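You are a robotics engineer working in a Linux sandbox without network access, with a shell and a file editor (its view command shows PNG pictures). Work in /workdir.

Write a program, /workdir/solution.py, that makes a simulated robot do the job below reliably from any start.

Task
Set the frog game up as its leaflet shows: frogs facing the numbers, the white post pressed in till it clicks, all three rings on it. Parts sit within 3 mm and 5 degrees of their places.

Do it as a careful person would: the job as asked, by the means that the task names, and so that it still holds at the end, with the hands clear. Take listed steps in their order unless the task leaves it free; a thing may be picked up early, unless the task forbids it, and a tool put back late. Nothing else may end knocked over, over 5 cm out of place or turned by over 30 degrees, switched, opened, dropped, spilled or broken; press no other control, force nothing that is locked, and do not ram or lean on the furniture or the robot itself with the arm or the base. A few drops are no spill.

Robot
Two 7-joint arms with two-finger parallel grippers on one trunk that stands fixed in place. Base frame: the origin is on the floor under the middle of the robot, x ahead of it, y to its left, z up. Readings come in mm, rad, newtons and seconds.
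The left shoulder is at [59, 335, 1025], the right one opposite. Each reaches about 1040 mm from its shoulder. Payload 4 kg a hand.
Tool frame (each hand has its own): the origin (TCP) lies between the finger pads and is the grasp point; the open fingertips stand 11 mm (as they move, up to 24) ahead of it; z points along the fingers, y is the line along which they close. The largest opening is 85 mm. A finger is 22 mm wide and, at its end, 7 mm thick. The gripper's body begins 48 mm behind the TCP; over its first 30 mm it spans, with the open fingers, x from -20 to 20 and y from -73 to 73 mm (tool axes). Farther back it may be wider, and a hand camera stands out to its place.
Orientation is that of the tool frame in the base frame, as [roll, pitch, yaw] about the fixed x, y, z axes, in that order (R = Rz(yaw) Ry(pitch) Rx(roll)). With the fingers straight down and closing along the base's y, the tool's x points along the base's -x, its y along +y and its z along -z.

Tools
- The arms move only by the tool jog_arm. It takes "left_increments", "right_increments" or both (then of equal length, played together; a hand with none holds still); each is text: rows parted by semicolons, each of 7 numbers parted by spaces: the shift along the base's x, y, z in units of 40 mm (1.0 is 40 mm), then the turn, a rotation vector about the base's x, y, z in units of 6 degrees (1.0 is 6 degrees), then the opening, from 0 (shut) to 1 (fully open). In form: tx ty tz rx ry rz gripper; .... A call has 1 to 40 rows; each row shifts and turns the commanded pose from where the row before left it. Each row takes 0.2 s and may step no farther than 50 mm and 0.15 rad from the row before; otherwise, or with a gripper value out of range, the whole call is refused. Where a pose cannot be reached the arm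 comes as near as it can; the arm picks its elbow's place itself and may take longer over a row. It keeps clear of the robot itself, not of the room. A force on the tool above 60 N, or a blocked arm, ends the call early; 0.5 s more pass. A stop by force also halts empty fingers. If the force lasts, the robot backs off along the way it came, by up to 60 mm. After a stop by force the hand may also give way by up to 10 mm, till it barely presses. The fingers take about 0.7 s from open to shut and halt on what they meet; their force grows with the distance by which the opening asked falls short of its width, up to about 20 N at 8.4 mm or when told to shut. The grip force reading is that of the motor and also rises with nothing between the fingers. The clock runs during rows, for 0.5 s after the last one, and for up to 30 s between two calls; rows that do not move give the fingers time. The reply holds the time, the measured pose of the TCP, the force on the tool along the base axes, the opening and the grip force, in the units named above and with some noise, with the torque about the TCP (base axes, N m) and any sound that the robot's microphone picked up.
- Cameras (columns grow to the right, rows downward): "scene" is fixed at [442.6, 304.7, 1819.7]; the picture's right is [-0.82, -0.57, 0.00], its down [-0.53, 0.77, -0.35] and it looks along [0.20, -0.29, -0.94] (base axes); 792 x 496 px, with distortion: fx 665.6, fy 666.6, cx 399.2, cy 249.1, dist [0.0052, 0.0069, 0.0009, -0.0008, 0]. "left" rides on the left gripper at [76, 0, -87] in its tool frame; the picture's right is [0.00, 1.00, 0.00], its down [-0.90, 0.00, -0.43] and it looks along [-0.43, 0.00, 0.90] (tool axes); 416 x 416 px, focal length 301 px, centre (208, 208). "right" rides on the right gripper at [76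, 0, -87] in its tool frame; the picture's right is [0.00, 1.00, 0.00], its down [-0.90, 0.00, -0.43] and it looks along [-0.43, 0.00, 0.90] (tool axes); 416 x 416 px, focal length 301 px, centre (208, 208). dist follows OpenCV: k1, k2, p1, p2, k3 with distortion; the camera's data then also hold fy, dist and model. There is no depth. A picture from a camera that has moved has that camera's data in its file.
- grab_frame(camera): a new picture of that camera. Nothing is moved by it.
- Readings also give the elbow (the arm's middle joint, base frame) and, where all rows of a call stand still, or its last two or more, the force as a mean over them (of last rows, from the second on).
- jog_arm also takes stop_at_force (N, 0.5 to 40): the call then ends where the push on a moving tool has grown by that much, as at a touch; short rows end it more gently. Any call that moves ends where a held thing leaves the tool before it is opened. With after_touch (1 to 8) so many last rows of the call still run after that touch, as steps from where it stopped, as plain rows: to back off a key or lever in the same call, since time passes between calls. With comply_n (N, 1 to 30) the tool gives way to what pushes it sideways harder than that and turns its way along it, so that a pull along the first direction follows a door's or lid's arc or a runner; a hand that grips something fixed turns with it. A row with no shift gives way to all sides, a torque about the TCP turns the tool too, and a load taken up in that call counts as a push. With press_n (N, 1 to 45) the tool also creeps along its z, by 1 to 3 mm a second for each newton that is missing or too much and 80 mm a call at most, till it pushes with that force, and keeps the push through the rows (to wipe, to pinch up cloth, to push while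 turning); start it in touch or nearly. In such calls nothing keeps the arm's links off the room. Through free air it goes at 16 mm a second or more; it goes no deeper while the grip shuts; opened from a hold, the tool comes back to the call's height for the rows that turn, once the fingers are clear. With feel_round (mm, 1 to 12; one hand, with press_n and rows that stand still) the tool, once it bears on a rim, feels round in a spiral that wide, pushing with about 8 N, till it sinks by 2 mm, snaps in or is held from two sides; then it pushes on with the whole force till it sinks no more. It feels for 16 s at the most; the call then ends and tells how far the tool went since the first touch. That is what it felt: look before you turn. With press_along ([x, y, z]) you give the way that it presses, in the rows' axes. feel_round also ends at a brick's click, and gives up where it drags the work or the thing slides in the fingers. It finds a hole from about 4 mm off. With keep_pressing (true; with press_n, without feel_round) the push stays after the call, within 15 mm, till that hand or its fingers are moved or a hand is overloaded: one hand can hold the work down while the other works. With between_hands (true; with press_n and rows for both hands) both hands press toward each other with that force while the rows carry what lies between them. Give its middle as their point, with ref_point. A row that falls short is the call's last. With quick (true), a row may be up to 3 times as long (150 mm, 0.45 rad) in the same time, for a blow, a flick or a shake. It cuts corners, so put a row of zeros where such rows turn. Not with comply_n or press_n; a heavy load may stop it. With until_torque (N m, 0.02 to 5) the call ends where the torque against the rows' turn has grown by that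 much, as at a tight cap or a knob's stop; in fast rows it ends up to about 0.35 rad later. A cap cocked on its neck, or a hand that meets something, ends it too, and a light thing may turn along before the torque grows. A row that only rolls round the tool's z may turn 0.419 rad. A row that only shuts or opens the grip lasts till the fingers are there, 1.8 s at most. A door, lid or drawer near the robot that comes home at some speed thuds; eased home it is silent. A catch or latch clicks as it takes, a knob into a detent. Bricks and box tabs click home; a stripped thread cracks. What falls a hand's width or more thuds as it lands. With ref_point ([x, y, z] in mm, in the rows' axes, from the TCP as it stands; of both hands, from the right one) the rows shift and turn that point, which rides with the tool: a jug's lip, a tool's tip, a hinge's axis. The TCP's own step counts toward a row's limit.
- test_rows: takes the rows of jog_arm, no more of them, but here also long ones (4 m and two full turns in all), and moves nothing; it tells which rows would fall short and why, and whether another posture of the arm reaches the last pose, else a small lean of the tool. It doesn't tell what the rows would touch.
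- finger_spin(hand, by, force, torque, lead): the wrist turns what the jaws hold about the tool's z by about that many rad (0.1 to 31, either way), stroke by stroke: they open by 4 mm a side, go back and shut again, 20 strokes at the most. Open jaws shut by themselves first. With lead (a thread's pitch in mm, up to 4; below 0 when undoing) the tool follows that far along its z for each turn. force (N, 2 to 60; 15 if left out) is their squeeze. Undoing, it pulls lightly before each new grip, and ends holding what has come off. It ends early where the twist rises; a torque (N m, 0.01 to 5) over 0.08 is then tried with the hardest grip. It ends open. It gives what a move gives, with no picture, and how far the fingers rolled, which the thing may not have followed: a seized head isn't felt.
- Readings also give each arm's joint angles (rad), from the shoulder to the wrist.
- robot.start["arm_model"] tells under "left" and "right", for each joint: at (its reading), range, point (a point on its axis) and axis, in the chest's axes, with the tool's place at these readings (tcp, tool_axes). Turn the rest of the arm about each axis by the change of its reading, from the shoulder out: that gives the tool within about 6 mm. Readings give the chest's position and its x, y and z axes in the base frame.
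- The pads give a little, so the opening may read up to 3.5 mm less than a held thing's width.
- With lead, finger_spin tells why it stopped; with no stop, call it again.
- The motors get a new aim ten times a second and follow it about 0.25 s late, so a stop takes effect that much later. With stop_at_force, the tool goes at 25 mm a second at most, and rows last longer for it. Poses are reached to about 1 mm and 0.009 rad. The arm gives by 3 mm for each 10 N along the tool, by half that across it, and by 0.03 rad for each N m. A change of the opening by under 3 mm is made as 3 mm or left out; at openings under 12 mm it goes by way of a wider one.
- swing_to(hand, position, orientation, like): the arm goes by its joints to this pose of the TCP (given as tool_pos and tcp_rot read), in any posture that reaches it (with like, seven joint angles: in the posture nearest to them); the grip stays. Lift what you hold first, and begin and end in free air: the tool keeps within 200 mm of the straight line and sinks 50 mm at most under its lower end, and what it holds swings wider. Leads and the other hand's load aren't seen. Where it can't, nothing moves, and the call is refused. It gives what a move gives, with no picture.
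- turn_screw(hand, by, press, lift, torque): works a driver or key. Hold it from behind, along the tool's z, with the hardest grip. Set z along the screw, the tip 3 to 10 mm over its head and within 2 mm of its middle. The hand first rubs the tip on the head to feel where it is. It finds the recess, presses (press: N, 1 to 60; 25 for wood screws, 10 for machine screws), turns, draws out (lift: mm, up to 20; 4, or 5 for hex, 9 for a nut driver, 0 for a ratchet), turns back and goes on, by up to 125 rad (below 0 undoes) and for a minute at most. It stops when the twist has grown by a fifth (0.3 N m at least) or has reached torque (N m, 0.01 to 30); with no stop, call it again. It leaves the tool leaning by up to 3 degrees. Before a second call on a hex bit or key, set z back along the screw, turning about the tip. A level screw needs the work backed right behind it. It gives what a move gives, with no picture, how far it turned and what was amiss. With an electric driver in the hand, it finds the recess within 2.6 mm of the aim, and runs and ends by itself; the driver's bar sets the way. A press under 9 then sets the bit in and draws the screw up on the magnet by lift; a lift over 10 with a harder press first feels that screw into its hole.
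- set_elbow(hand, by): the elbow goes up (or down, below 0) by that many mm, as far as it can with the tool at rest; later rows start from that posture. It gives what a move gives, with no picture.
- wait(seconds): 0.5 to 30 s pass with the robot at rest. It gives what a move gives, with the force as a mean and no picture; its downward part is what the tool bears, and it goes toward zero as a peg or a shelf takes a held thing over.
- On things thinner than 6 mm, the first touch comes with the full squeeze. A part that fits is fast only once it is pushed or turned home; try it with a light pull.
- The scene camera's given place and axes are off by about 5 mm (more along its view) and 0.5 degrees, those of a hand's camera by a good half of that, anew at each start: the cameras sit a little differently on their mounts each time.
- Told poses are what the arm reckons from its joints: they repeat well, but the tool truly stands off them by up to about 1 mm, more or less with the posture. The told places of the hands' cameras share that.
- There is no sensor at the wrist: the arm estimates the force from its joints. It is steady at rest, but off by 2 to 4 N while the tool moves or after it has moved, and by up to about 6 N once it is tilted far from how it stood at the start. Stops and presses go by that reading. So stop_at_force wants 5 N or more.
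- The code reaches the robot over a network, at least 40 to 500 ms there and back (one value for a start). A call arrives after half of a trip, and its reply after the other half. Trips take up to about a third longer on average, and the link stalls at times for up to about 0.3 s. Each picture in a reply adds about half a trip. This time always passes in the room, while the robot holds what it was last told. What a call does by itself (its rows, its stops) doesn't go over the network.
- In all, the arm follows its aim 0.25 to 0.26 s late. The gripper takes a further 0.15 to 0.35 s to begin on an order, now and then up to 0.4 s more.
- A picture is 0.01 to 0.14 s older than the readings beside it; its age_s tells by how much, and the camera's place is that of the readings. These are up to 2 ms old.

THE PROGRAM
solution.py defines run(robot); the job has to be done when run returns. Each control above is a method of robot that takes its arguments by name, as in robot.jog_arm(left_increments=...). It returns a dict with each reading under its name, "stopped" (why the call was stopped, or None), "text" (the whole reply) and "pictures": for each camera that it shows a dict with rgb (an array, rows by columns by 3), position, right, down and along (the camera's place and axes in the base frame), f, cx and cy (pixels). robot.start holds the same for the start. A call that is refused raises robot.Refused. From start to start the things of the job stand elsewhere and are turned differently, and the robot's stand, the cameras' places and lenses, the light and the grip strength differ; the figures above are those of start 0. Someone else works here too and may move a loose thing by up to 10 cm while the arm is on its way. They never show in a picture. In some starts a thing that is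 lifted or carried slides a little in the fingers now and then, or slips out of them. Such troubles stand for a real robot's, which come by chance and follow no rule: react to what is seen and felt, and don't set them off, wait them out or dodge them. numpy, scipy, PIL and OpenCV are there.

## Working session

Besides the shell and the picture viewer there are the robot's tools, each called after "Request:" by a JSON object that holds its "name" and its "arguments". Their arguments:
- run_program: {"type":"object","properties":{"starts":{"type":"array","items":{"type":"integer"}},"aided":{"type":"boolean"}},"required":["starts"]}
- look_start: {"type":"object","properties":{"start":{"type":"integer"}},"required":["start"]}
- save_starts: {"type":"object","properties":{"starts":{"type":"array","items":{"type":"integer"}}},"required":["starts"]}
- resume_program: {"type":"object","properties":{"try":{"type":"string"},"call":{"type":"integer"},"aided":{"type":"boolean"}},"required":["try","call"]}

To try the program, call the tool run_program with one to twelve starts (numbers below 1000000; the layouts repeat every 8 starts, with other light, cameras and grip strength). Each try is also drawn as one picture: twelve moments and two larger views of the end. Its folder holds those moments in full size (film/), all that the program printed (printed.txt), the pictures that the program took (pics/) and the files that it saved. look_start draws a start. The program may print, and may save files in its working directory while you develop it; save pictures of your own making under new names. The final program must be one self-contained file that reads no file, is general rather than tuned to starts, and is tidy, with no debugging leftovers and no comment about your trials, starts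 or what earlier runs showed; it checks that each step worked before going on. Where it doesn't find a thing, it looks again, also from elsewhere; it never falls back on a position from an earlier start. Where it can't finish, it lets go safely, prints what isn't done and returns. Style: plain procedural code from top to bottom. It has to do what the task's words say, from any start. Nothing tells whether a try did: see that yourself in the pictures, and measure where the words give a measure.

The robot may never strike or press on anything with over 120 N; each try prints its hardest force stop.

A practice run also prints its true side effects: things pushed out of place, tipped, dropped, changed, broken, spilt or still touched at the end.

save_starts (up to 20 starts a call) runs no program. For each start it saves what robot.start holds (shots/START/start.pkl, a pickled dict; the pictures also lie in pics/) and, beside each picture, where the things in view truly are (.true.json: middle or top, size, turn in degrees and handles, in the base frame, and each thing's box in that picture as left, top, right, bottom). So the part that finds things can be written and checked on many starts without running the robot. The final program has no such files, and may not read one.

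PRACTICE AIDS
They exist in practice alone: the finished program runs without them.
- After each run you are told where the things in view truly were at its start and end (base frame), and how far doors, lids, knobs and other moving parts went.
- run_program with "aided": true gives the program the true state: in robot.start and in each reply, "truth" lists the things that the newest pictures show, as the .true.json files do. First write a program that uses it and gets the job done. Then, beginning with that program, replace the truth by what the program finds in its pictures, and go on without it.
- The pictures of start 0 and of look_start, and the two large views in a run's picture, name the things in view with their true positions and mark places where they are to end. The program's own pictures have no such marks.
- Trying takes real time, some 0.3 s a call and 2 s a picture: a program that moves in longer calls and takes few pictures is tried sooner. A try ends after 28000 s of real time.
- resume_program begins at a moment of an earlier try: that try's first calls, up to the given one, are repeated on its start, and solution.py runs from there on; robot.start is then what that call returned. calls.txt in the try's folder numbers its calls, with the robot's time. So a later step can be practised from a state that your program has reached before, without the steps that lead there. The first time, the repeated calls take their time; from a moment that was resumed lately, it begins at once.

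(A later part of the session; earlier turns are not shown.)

View /workdir/v/a.png

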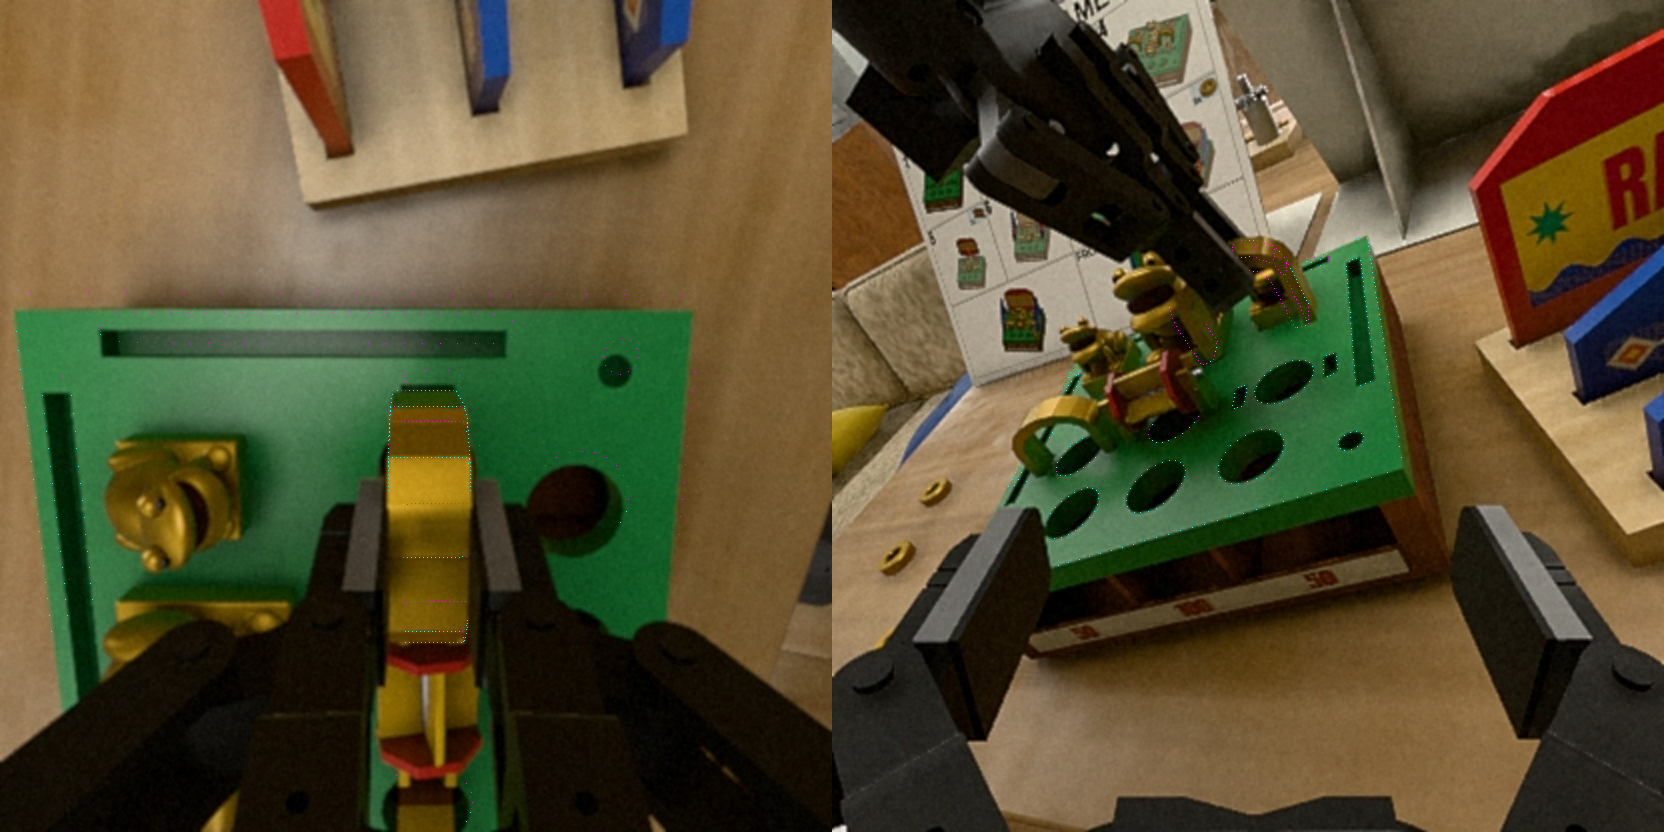

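```bash
cd /workdir; ls; wc -l src/*.py; cat src/00_head.py src/10_geometry.py src/20_parts.py src/30_arms.py
```

```text
bak
dev
pics
runs
shots
solution.py
src
start0
v
   17 src/00_head.py
  125 src/10_geometry.py
  198 src/20_parts.py
  278 src/30_arms.py
  336 src/40_vision.py
  372 src/50_find.py
  275 src/60_plan.py
  241 src/70_handle.py
  106 src/80_run.py
 1948 total
"""Sets up the frog game in the order of its leaflet.

Lengths are in mm, angles in degrees, and poses are 4 x 4 matrices in the robot's base frame.
All that is known about the scene is kept in the dict `job`. A step that has not worked raises
RuntimeError, upon which the hands are cleared and the step is begun anew.
"""

from functools import lru_cache
from itertools import product

import cv2
import numpy as np
from numpy.linalg import inv, norm
from scipy.ndimage import maximum_filter1d
from scipy.spatial import ConvexHull
from scipy.spatial.transform import Rotation

# ---------------------------------------------------------------- poses and solids

UP = np.array([0.0, 0.0, 1.0])


def frame(at=(0, 0, 0), yaw=0, pitch=0, roll=0):
    pose = np.eye(4)
    pose[:3, :3] = Rotation.from_euler("ZYX", [yaw, pitch, roll], degrees=True).as_matrix()
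    pose[:3, 3] = at
    return pose


def apply(pose, points):
    return np.asarray(points) @ pose[:3, :3].T + pose[:3, 3]


def shifted(poses, by):
    """One or several poses, moved along the base's axes."""
    moved = np.array(poses)
    moved[..., :3, 3] += by
    return moved


def raised(poses, height):
    return shifted(poses, UP * height)


def nudged(pose, change):
    """The pose after a shift and a turn (a rotation vector) in its own axes."""
    step = shifted(np.eye(4), change[:3])
    step[:3, :3] = Rotation.from_rotvec(change[3:], degrees=True).as_matrix()
    return pose @ step


def difference(first, second):
    """The shift and turn, in the first pose's axes, that lead to the second."""
    step = inv(first) @ second
    return np.r_[step[:3, 3], Rotation.from_matrix(step[:3, :3]).as_rotvec(degrees=True)]


def close(first, second, distance, angle):
    change = difference(first, second)
    return norm(change[:3]) <= distance and norm(change[3:]) <= angle


def heading(pose):
    return np.degrees(np.arctan2(pose[1, 0], pose[0, 0]))


def tilt_of(pose):
    return angle_between(pose[:3, 2], UP)


def bearing(azimuth, tilt):
    """The direction that leans by the tilt off the vertical, toward the azimuth."""
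    return frame(yaw=azimuth, pitch=tilt)[:3, 2]


def unit(vectors):
    return vectors / (norm(vectors, axis=-1, keepdims=True) + 1e-9)


def dot(first, second):
    return np.sum(first * second, axis=-1)


def angle_between(first, second):
    return np.degrees(np.arccos(np.clip(dot(unit(first), unit(second)), -1, 1)))


def ramp(value, none, full):
    return np.clip((value - none) / (full - none), 0, 1)


def circle(count, start=0.0):
    angles = np.radians(start + np.arange(count) * 360 / count)
    return np.c_[np.cos(angles), np.sin(angles)]


def solid(points):
    """A convex body: its corners and its face planes."""
    points = np.array(points, float)
    hull = ConvexHull(points)
    return points[hull.vertices], np.unique(hull.equations.round(5), axis=0)


def placed(pose, solids):
    back = inv(pose)
    return [(apply(pose, corners), planes @ back) for corners, planes in solids]


def block(xs, ys, zs):
    return solid(list(product(xs, ys, zs)))


def plate(profile, xs):
    """A (y, z) profile drawn out along x."""
    return solid([(x, y, z) for x in xs for y, z in profile])


def turned(profile, directions):
    """A (radius, z) profile turned about z."""
    return solid([(r * c, r * s, z) for r, z in profile for c, s in directions])


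def egg(centre, radii, pitch=0):
    """An ellipsoid with fine corners for its outline and few planes for speed."""
    fine, rough = (turned(circle(count, 90), circle(count))[0] for count in (24, 8))
    pose = frame(centre, pitch=pitch)
    return apply(pose, fine * radii), solid(apply(pose, rough * radii * 1.08))[1]


def skin(solids, step):
    """Points about a step apart all over the solids."""
    points = []
    for corners, _ in solids:
        triangles = corners[ConvexHull(corners).simplices]
        count = int(norm(triangles - np.roll(triangles, 1, axis=1), axis=-1).max() / step) + 1
        shares = [(i, j, count - i - j) for i in range(count + 1) for j in range(count + 1 - i)]
        spread = (np.array(shares) / count @ triangles).reshape(-1, 3)
        _, firsts = np.unique(np.round(spread / step), axis=0, return_index=True)
        points += [spread[firsts]] + ([corners] if len(corners) < 30 else [])
    return np.vstack(points)


# ---------------------------------------------------------------- the game's parts
# The box's frame lies in the middle of its top, x away from the numbers. A part's frame lies
# in the middle of its underside; the spinner's lies in the middle of its axle.

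BOX_HEIGHT, HOLDER_HEIGHT = 64, 20
POST_HOLE = (-78, -92)
HOLDER_FROM_BOARD, POST_IN_HOLDER = (-52, 0, -5), (-40, -80, 0)
HOLES = [(-68, 0), (-68, 48), (-68, -48), (-22, 0), (-22, 61), (-22, -61)]
PEGS = [(46, 0), (50, 58), (50, -58)]
SLOTS = [((90, 0), (4.25, 85.35))]
SLOTS += [((15, y), (60.3, 4.25)) for y in (100, -100)]
SLOTS += [((-22, y), (8.3, 3.3)) for y in (84.5, 37.5, -37.5, -84.5)]


def box_solids():
    solids = [block((-100, 100), (-110, 110), (-BOX_HEIGHT, 0))]
    solids += [block((x - 4, x + 4), (y - 4, y + 4), (0, 8.5)) for x, y in PEGS]
    return solids + [block((-30, -14), (y - 3, y + 3), (0, 28)) for y in (23, -23)]


def box_rims():
    """Points on the edges of the box's green top, and the directions off the green."""
    points, outward = [], []
    for centre, radius, count in [(hole, 15.3, 24) for hole in HOLES] + [(POST_HOLE, 5.1, 12)]:
        points += list(centre + radius * circle(count))
        outward += list(-circle(count))
    for centre, half, way in [(*slot, -1) for slot in SLOTS] + [((0, 0), (100, 110), 1)]:
        for normal in circle(4).round():
            along = normal[::-1] * half
            for share in np.linspace(-1, 1, int(norm(along) / 3) + 4)[1:-1]:
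                points.append(centre + normal * half + share * along)
                outward.append(way * normal)
    return np.pad(points, ((0, 0), (0, 1))), np.pad(outward, ((0, 0), (0, 1)))


def frog_solids(size):
    """A frog that faces -x, on its base."""
    eggs = [((4.2, 0, 18.4), (24.4, 18.4, 14.3), 29), ((-15.4, 0, 25), (14.3, 18.1, 5.9), -7),
            ((-10.5, 0, 40), (15.8, 18.2, 6.6), 37.5)]
    for side in (1, -1):
        eggs += [((10.5, 17.9 * side, 10.2), (14, 5.4, 7.8), 0),
                 ((-9.7, 10.4 * side, 47.7), (5.1, 5.1, 5.1), 0),
                 ((-14, 14.2 * side, 12.4), (4.2, 4.2, 12), 4),
                 ((-18.6, 14.3 * side, 1.4), (7.6, 5.8, 3), 0)]
    base = block((-26.3 * size, 26.3 * size), (-23 * size, 23 * size), (0, 11))
    return [base] + [egg(size * np.array(centre) + 11 * UP, size * np.array(radii), pitch)
                     for centre, radii, pitch in eggs]


def spinner_solids():
    """Two red discs, the paddles between them and the axle."""
    pieces = [(16, -17, -14), (16, 14, 17), (13, -14, 14), (2.3, -28, 28)]
    return placed(frame(roll=90), [turned([(radius, start), (radius, end)], circle(8, 22.5))
                                   for radius, start, end in pieces])


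def bridge_solids():
    outer = [(26.5, 0), (26.5, 23.5), (24.7, 31.2), (18.6, 37.1), (10.2, 40.6), (0, 42.2)]
    inner = [(20.5, 0), (20.5, 23), (19.5, 28.7), (14.6, 32.7), (7.9, 35.1), (0, 36)]
    return [plate(np.array(outer[i:i + 2] + inner[i:i + 2]) * (side, 1), (-8, 8))
            for i in range(5) for side in (1, -1)]


def ring_solids():
    profile = [(8, 0), (13.3, 0), (14.3, 1), (14.3, 8), (13.3, 9), (8, 9), (7, 8), (7, 1)]
    around = np.tile(circle(32), (2, 1))
    return [turned(profile, around[i:i + 5]) for i in range(0, 32, 4)]


RED_PROFILE = [(85, 0), (85, 98), (50, 118), (-50, 118), (-85, 98), (-85, 0)]
BLUE_PROFILE = [(60, 0), (60, 46), (-40, 92), (-60, 92), (-60, 0)]
POST_PROFILE = [(4.4, 0), (5, 0.6), (5, 53.5), (3, 56)]
END_OVER_END = frame((0, 0, POST_PROFILE[-1][1]), roll=180)
ALL_ROUND = tuple(range(0, 360, 15))

# match:   the least score with which near pictures show the part
# rest:    how high its frame is when it stands; sunk: how deep it stands in the holder
# twins:   turns about z that leave it looking the same
# sides:   turns about z at which the fingers close on it when it stands, and its width there
# holds:   spots where the pads may lie, and how high these are over what it stands on
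# across:  a second such turn and width, for when it has fallen over
# rights:  a tilt from which it settles on its base by itself
# pivot:   by about how much it may turn between the pads
# faceted: whether the edges between its faces show in pictures
# entry:   how far it goes down from first meeting the box to its seat
KINDS = {
    "box": dict(
        solids=box_solids(), colour="green", count=1, match=0.5, rest=BOX_HEIGHT, twins=(0,)),
    "holder": dict(solids=[block((-68, 68), (-100, 100), (0, HOLDER_HEIGHT))]),
    "red board": dict(
        solids=[plate(RED_PROFILE, (-4, 4))], colour="red", count=1, match=0.55, rest=0, sunk=15,
        twins=(0,), sides=(90, 270), width=8, pivot=3, entry=11, faceted=True,
        holds=[((0, y, min(96, 122 - 0.6 * abs(y))), 60) for y in range(-60, 61, 15)]),
    "blue board": dict(
        solids=[plate(BLUE_PROFILE, (-4, 4))], colour="blue", count=2, match=0.55, rest=0, sunk=15,
        twins=(0,), sides=(90, 270), width=8, pivot=3, entry=11, faceted=True,
        holds=[((0, y, 50 - 0.46 * y), 30) for y in range(-30, 31, 15)]),
    "big frog": dict(
        solids=frog_solids(1), colour="brass", count=1, match=0.5, rest=0,
        twins=(0,), sides=(180, 0), width=46, across=(90, 52.6), rights=35, pivot=3, entry=9,
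        faceted=True, holds=[((x, 0, 8), 8) for x in (1, -6, -13)]),
    "small frog": dict(
        solids=frog_solids(0.65), colour="brass", count=2, match=0.46, rest=0,
        twins=(0,), sides=(180, 0), width=30, across=(90, 34.2), rights=35, pivot=3, entry=9,
        faceted=True, holds=[((x, 0, 7.5), 7.5) for x in (1, -4, -9)]),
    "spinner": dict(
        solids=spinner_solids(), colour="red", count=1, match=0.36, rest=14.8,
        twins=(0, 180), sides=(0, 180), width=56, across=(90, 29.6), pivot=0.01, entry=10,
        holds=[((0, 0, 0), 14)]),
    "bridge": dict(
        solids=bridge_solids(), colour="brass", count=2, match=0.46, rest=0,
        twins=(0, 180), sides=(90, 270), width=16, across=(0, 53), pivot=3, entry=10, faceted=True,
        holds=[((0, 0, 38), 24)]),
    "ring": dict(
        solids=ring_solids(), colour="brass", count=3, match=0.5, rest=0,
        twins=ALL_ROUND, sides=ALL_ROUND, width=28.6, pivot=0.6, entry=45,
        holds=[((0, 0, 4.5), 4.5)]),
    "post": dict(
        solids=[turned(POST_PROFILE, circle(24))], colour="white", count=1, match=0.34, rest=0,
        sunk=13, twins=ALL_ROUND, sides=ALL_ROUND, width=10, across=(90, 10), pivot=3, entry=11,
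        holds=[((0, 0, 44), 26)]),
}
RIMS = box_rims()

# The leaflet's steps: each kind of part with its seat in the box's frame.
STEPS = [
    ("small frog", frame((*PEGS[2], 0))),
    ("small frog", frame((*PEGS[1], 0))),
    ("big frog", frame((*PEGS[0], 0))),
    ("spinner", frame((-22, 0, 20))),
    ("bridge", frame((-22, 61, -9))),
    ("bridge", frame((-22, -61, -9))),
    ("red board", frame((90, 0, -11))),
    ("blue board", frame((15, 100, -11), 90)),
    ("blue board", frame((15, -100, -11), 90)),
    ("post", frame((*POST_HOLE, -10.5))),
    ("ring", frame((*POST_HOLE, 0))),
    ("ring", frame((*POST_HOLE, 9))),
    ("ring", frame((*POST_HOLE, 18))),
]


def kind_of(name):
    return name.rstrip(" 123")


def facts(name):
    return KINDS[kind_of(name)]


def names_of(kind):
    count = KINDS[kind]["count"]
    return [kind] if count == 1 else [f"{kind} {i + 1}" for i in range(count)]


@lru_cache(None)
def corners_of(name):
    return np.vstack([corners for corners, _ in facts(name)["solids"]])


@lru_cache(None)
def facets_of(name):
    """The solid whose edges show on a faceted part, and after it those that may cover them."""
    return facts(name)["solids"] if "frog" in name else [solid(corners_of(name))]


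def size_of(name):
    """The middle of a thing in its own frame, and its radius about that."""
    corners = corners_of(name)
    middle = (corners.min(0) + corners.max(0)) / 2
    return middle, norm(corners - middle, axis=1).max()


def solids_of(job, names):
    return [body for name in names for body in placed(job["poses"][name], facts(name)["solids"])]


def put_at(job, name, pose):
    """Notes where a thing is. Seated parts go with the box."""
    job["poses"][name] = pose
    if name == "box":
        for part, seat in job["seated"].items():
            job["poses"][part] = pose @ seat


def forget(job, name):
    """Strikes a thing from the notes. Seated parts come back when the box is found again."""
    job["seated"].pop(name, None)
    job["last seen"][name] = job["poses"][name]
    for gone in [name, *job["seated"]] if name == "box" else [name]:
        del job["poses"][gone]


def open_steps(job):
    return [(kind, seat) for kind, seat in STEPS
            if not any(close(seat, taken, 1, 360) for taken in job["seated"].values())]


# ---------------------------------------------------------------- the arms and their room

SIDE = {"left": 1, "right": -1}
OTHER = {"left": "right", "right": "left"}
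UPPER_ARM, FOREARM, WRIST_TO_TCP = 421, 314, 309.5
FULL_REACH = 728
WIDE_OPEN = 85
EASY_POSTURE = [-0.18, 0.21, 0, 1.8, 0, 0.79, 0.16]
FINGERS_DOWN = np.diag([-1.0, 1, -1, 1])
LENS = frame((76, 0, -87), pitch=-25.5) @ frame(yaw=90)
FAR_LIMIT = 878  # the work area ends here; the leaflets stand beyond it
MAP_CORNER, MAP_SIZE = np.array([300, -700]), np.array([700, 1400])


def tool_pose(job, hand):
    roll, pitch, yaw = np.degrees(job["now"][f"{hand}_tcp_rot"])
    return frame(job["now"][f"{hand}_tool_pos"], yaw, pitch, roll)


def finger_reach(opening):
    """How far the fingertips stand ahead of the TCP."""
    return np.sqrt(57.5 ** 2 - (opening / 2 - 5.7) ** 2) - 33


@lru_cache(None)
def hand_solids(opening):
    """The fingers, then the gripper's body, its cameras and the wrist, in the tool's frame."""
    tip, pad = finger_reach(opening), opening / 2
    solids = []
    for side in (1, -1):
        link = [(pad + 7, tip - 8), (pad + 13, tip - 8), (pad + 31, tip - 51), (pad + 7, tip - 45)]
        solids += [block((-11, 11), (side * pad, side * (pad + 7.5)), (tip - 37.5, tip)),
                   plate(np.array(link) * (side, 1), (-11, 11))]
    for side in (1, -1):
        knuckle = [(pad + 1, tip - 40), (pad + 31, tip - 51), (73, -70), (60, -95), (8, -80)]
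        solids.append(plate(np.array(knuckle) * (side, 1), (-20, 20)))
    return solids + [
        block((-20, 20), (-38, 38), (-80, -48)), turned([(39, -63), (39, -145)], circle(12)),
        block((68, 96), (-14, 14), (-112, -84)), block((-58, -35), (-14, 14), (-118, -85)),
        block((0, 83), (-48, 48), (-166, -142)), turned([(47, -142), (47, -355)], circle(12))]


@lru_cache(None)
def hand_skin(opening):
    solids = hand_solids(opening)
    return np.vstack([skin(solids[:4], 2.5), skin(solids[4:], 9)])


@lru_cache(None)
def part_skin(kind):
    return skin(KINDS[kind]["solids"], 5)


def posture(job, hand, poses):
    """Estimates the arm for tool poses: reach, bend and roll of the wrist, elbow, wrist."""
    shoulder = job["shoulder"][hand]
    across, along = poses[..., :3, 1], poses[..., :3, 2]
    wrist = poses[..., :3, 3] - WRIST_TO_TCP * along
    reach = norm(wrist - shoulder, axis=-1)
    span = np.clip(reach, 150, UPPER_ARM + FOREARM - 1)[..., None]
    ahead = unit(wrist - shoulder)
    outward = np.array([0, 0.08 * SIDE[hand], 1])
    outward = unit(outward - ahead * dot(ahead, outward)[..., None])
    foot = (UPPER_ARM ** 2 - FOREARM ** 2 + span ** 2) / (2 * span)
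    elbow = shoulder + ahead * foot + outward * np.sqrt(np.maximum(UPPER_ARM ** 2 - foot ** 2, 0))
    forearm, hinge = unit(wrist - elbow), np.cross(ahead, outward)
    hinge = hinge - (dot(hinge, along) / (1 + dot(forearm, along)))[..., None] * (forearm + along)
    roll = np.degrees(np.arctan2(dot(np.cross(hinge, across), along), dot(hinge, across)))
    return reach, angle_between(forearm, along), SIDE[hand] * roll, elbow, wrist


def strain(job, hand, poses):
    """How awkward tool poses are for an arm; infinite where it can't take them."""
    reach, bend, roll, elbow, wrist = posture(job, hand, poses)
    level = unit((wrist - elbow) * (1, 1, 0))
    dip = np.degrees(np.arctan2(dot(poses[..., :3, 2], level), -poses[..., 2, 2]))
    dip = angle_between(wrist - elbow, -UP) - dip
    cost = (3 * ramp(reach, 680, FULL_REACH) ** 2 + 4 * ramp(reach, 460, 350)
            + 2 * ramp(dip, 30, -30) + ramp(bend, 95, 112) + 2 * (roll / 140) ** 4)
    return np.where((reach < FULL_REACH) & (reach > 350) & (bend < 112) & (abs(roll) < 145),
                    cost, np.inf)


def arm_gap(job, hand, pose):
    """The gap between this arm at a tool pose and the other arm as it stands."""
    centres, radii = [], []
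    for arm, tool in ((hand, pose), (OTHER[hand], tool_pose(job, OTHER[hand]))):
        _, _, _, elbow, wrist = posture(job, arm, tool)
        balls = [(0, 0, 0), (0, 0, -70), (15, 0, -150), (0, 0, -230), (82, 0, -98)]
        centres.append(np.vstack([apply(tool, balls), np.linspace(wrist, elbow, 5)]))
        half = max(job["opening"][arm], job["now"][f"{arm}_gripper_width"]) / 2
        radii.append(np.array([half + 20, 75, 80, 55, 25, 60, 60, 60, 65, 70]))
    return (norm(centres[0][:, None] - centres[1], axis=-1) - radii[0][:, None] - radii[1]).min()


def relief(job, solids):
    """The heights of the table and the solids on it, one cell a mm."""
    heights = np.full(MAP_SIZE, job["table"], np.float32)
    for corners, planes in solids:
        low = np.clip(np.floor(corners.min(0)[:2] - MAP_CORNER), 0, MAP_SIZE).astype(int)
        high = np.clip(np.ceil(corners.max(0)[:2] - MAP_CORNER) + 1, 0, MAP_SIZE).astype(int)
        cells = np.dstack(np.mgrid[low[0]:high[0], low[1]:high[1]]) + MAP_CORNER
        rise = np.where(abs(planes[:, 2]) < 1e-4, 1e-4, planes[:, 2])
        levels = -(cells @ planes[:, :2].T + planes[:, 3]) / rise
        top, bottom = levels[..., rise > 0].min(-1), levels[..., rise < 0].max(-1)
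        patch = heights[low[0]:high[0], low[1]:high[1]]
        np.maximum(patch, np.where(top >= bottom, top, 0), out=patch)
    return heights


def widened(heights, margin):
    return cv2.dilate(heights, cv2.getStructuringElement(cv2.MORPH_ELLIPSE, (2 * margin + 1,) * 2))


def cells_of(points):
    return tuple(np.clip(np.round(points[:, :2] - MAP_CORNER).astype(int), 0, MAP_SIZE - 1).T)


def headroom(heights, pose, points):
    """How far the points, carried by the pose, stay above the relief."""
    points = apply(pose, points)
    return (points[:, 2] - heights[cells_of(points)]).min()


def overhang(job, pose, points):
    """How far the points reach in among the leaflets; the game's own, on the left, leans back."""
    x, y, z = apply(pose, points).T
    return max((x - 0.5 * (z - job["table"]) * ramp(y, 10, 40)).max() - FAR_LIMIT, 0)


def clear(job, heights, pose, points, gap):
    return headroom(heights, pose, points) > gap and overhang(job, pose, points) == 0


def held_names(job):
    return [name for name, _ in job["held"].values()]


def standing(job):
    return [name for name in job["poses"] if name not in held_names(job)]


def note(job, reply):
    """Takes in a move's readings: the post's click, and a held part's pose or its loss."""
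    job["now"] = reply
    job["clicked"] |= "post" in {*job["seated"], *held_names(job)} and "snap" in reply["text"]
    for hand, (name, in_hand) in job["held"].items():
        put_at(job, name, tool_pose(job, hand) @ in_hand)
        if reply[f"{hand}_gripper_width"] < job["way"]["width"] - 5:
            del job["held"][hand]
            forget(job, name)
            raise RuntimeError(f"the {name} slipped out of the fingers")
    return reply["stopped"]


def follow(job, hand, poses, **options):
    """Takes the tool through the poses, a row each. Returns why it stopped early, if it did."""
    poses = np.array([tool_pose(job, hand), *poses])
    turns = Rotation.from_matrix(poses[1:, :3, :3] @ poses[:-1, :3, :3].transpose(0, 2, 1))
    rows = np.c_[np.diff(poses[:, :3, 3], axis=0) / 40, turns.as_rotvec(degrees=True) / 6,
                 np.full(len(turns), job["opening"][hand] / WIDE_OPEN)]
    for first in range(0, len(rows), 40):
        text = "; ".join(" ".join(f"{v:.5f}" for v in row) for row in rows[first:first + 40])
        stopped = note(job, job["robot"].jog_arm(**{f"{hand}_increments": text}, **options))
        if stopped:
            return stopped
    return None


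def stay(job, hand, rows, **options):
    return follow(job, hand, [tool_pose(job, hand)] * rows, **options)


def set_opening(job, hand, opening):
    job["opening"][hand] = min(opening, WIDE_OPEN)
    stay(job, hand, 5)
    return job["now"][f"{hand}_gripper_width"]


def backed(pose, distance):
    """A tool pose, drawn back along the pads' faces as steeply upward as they allow."""
    return shifted(pose, distance * unit(UP - pose[2, 1] * pose[:3, 1]))


def line(start, goal, step):
    change = difference(start, goal)
    count = int(max(norm(change[:3]) / step, norm(change[3:]) / min(step / 2, 5))) + 1
    return [nudged(start, change * (i + 1) / count) for i in range(count)]


def slide(job, hand, goal, step, **options):
    """Moves the tool straight to the goal."""
    return follow(job, hand, line(tool_pose(job, hand), goal, step) + [goal], **options)


def lean_and_spin(hand, pose, roll):
    """Splits a tool's orientation into a lean off the vertical and a spin that suits the roll."""
    lean = unit(np.cross(-UP, pose[:3, 2])) * angle_between(-UP, pose[:3, 2])
    erect = Rotation.from_rotvec(-lean, degrees=True).as_matrix() @ (pose @ FINGERS_DOWN)[:3, :3]
    spin, about = heading(erect), SIDE[hand] * (180 - roll)
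    return np.r_[lean[:2], about + (spin - about + 180) % 360 - 180]


def drawn_in(job, hand, pose, points):
    """The pose, moved level toward the robot as far as the reach and the far limit demand."""
    pose = shifted(pose, (-overhang(job, pose, points), 0, 0))
    arm = posture(job, hand, pose)[4] - job["shoulder"][hand]
    excess = norm(arm[:2]) - np.sqrt(max(FULL_REACH ** 2 - arm[2] ** 2, 0))
    return shifted(pose, -max(excess, 0) * unit(arm * (1, 1, 0)))


def route(job, hand, goal):
    """Poses that lead up, over whatever is in the way, and down to the goal."""
    start = tool_pose(job, hand)
    roll = np.degrees(job["now"][f"{hand}_joint angles"])[[4, 6]].sum()
    first = np.r_[start[:3, 3], lean_and_spin(hand, start, roll)]
    last = np.r_[goal[:3, 3], lean_and_spin(hand, goal, posture(job, hand, goal)[2])]
    count = 2 * int(max(norm((last - first)[:3]) / 24, norm((last - first)[3:]) / 5)) + 3
    across = np.array([nudged(frame(v[:3]), np.r_[0, 0, 0, v[3:5], 0]) @ frame(yaw=v[5])
                       for v in np.linspace(first, last, count)]) @ FINGERS_DOWN

    points = hand_skin(int(job["now"][f"{hand}_gripper_width"]))
    name, in_hand = job["held"].get(hand, (None, None))
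    if name:
        points = np.vstack([points, apply(in_hand, part_skin(kind_of(name)))])
    heights = widened(relief(job, solids_of(job, set(job["poses"]) - {name})), 11)
    for _ in range(3):
        lacking = np.array([18 - headroom(heights, pose, points) for pose in across])
        needed = maximum_filter1d(np.where(lacking > 0, across[:, 2, 3] + lacking, 0), 5)
        levels = np.maximum(across[:, 2, 3], needed)
        across[:, 2, 3] = np.minimum(np.maximum.accumulate(levels),
                                     np.maximum.accumulate(levels[::-1])[::-1])
        across = np.array([drawn_in(job, hand, pose, points) for pose in across])

    up = line(start, raised(start, across[0, 2, 3] - start[2, 3]), 12)
    down = line(goal, raised(goal, across[-1, 2, 3] - goal[2, 3]), 12)[::-1]
    path = [start]
    for pose in [*up, *across[::2], down[0], *down]:
        path += line(path[-1], drawn_in(job, hand, pose, points), 35)
    return path[1:] + [goal, goal]


def travel(job, hand, goal, leeway=(3, 1.5)):
    """Takes a hand through free air to the goal, with the other arm out of its way."""
    for failed in range(3):
        if failed == 2 or (hand not in job["held"] and (failed or wound_up(job, hand))):
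            withdraw(job, hand)
        path = route(job, hand, goal)
        if OTHER[hand] not in job["held"] and min(arm_gap(job, hand, pose) for pose in path) < 60:
            withdraw(job, OTHER[hand])
        stopped = follow(job, hand, path)
        if close(tool_pose(job, hand), goal, *leeway):
            return
        if stopped:
            break
    raise RuntimeError(f"the {hand} hand did not get through ({stopped})")


def wound_up(job, hand):
    _, _, swivel, _, twist, _, _ = np.degrees(job["now"][f"{hand}_joint angles"])
    return abs(swivel) > 55 or abs(twist) > 80


def withdraw(job, hand):
    """Takes a hand back to its own side, and its arm to an easy posture."""
    goal = frame((520, 400 * SIDE[hand], job["table"] + 270), 180, 20) @ FINGERS_DOWN
    if not close(tool_pose(job, hand), goal, 20, 10):
        follow(job, hand, route(job, hand, goal))
    unease = abs(np.subtract(job["now"][f"{hand}_joint angles"], EASY_POSTURE)).max()
    if unease > 0.6 and (hand not in job["held"] or wound_up(job, hand)):
        try:
            note(job, job["robot"].swing_to(
                hand=hand, position=goal[:3, 3].tolist(), like=EASY_POSTURE,
                orientation=Rotation.from_matrix(goal[:3, :3]).as_euler("xyz").tolist()))
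        except job["robot"].Refused:
            note(job, job["robot"].set_elbow(hand=hand, by=150))
```

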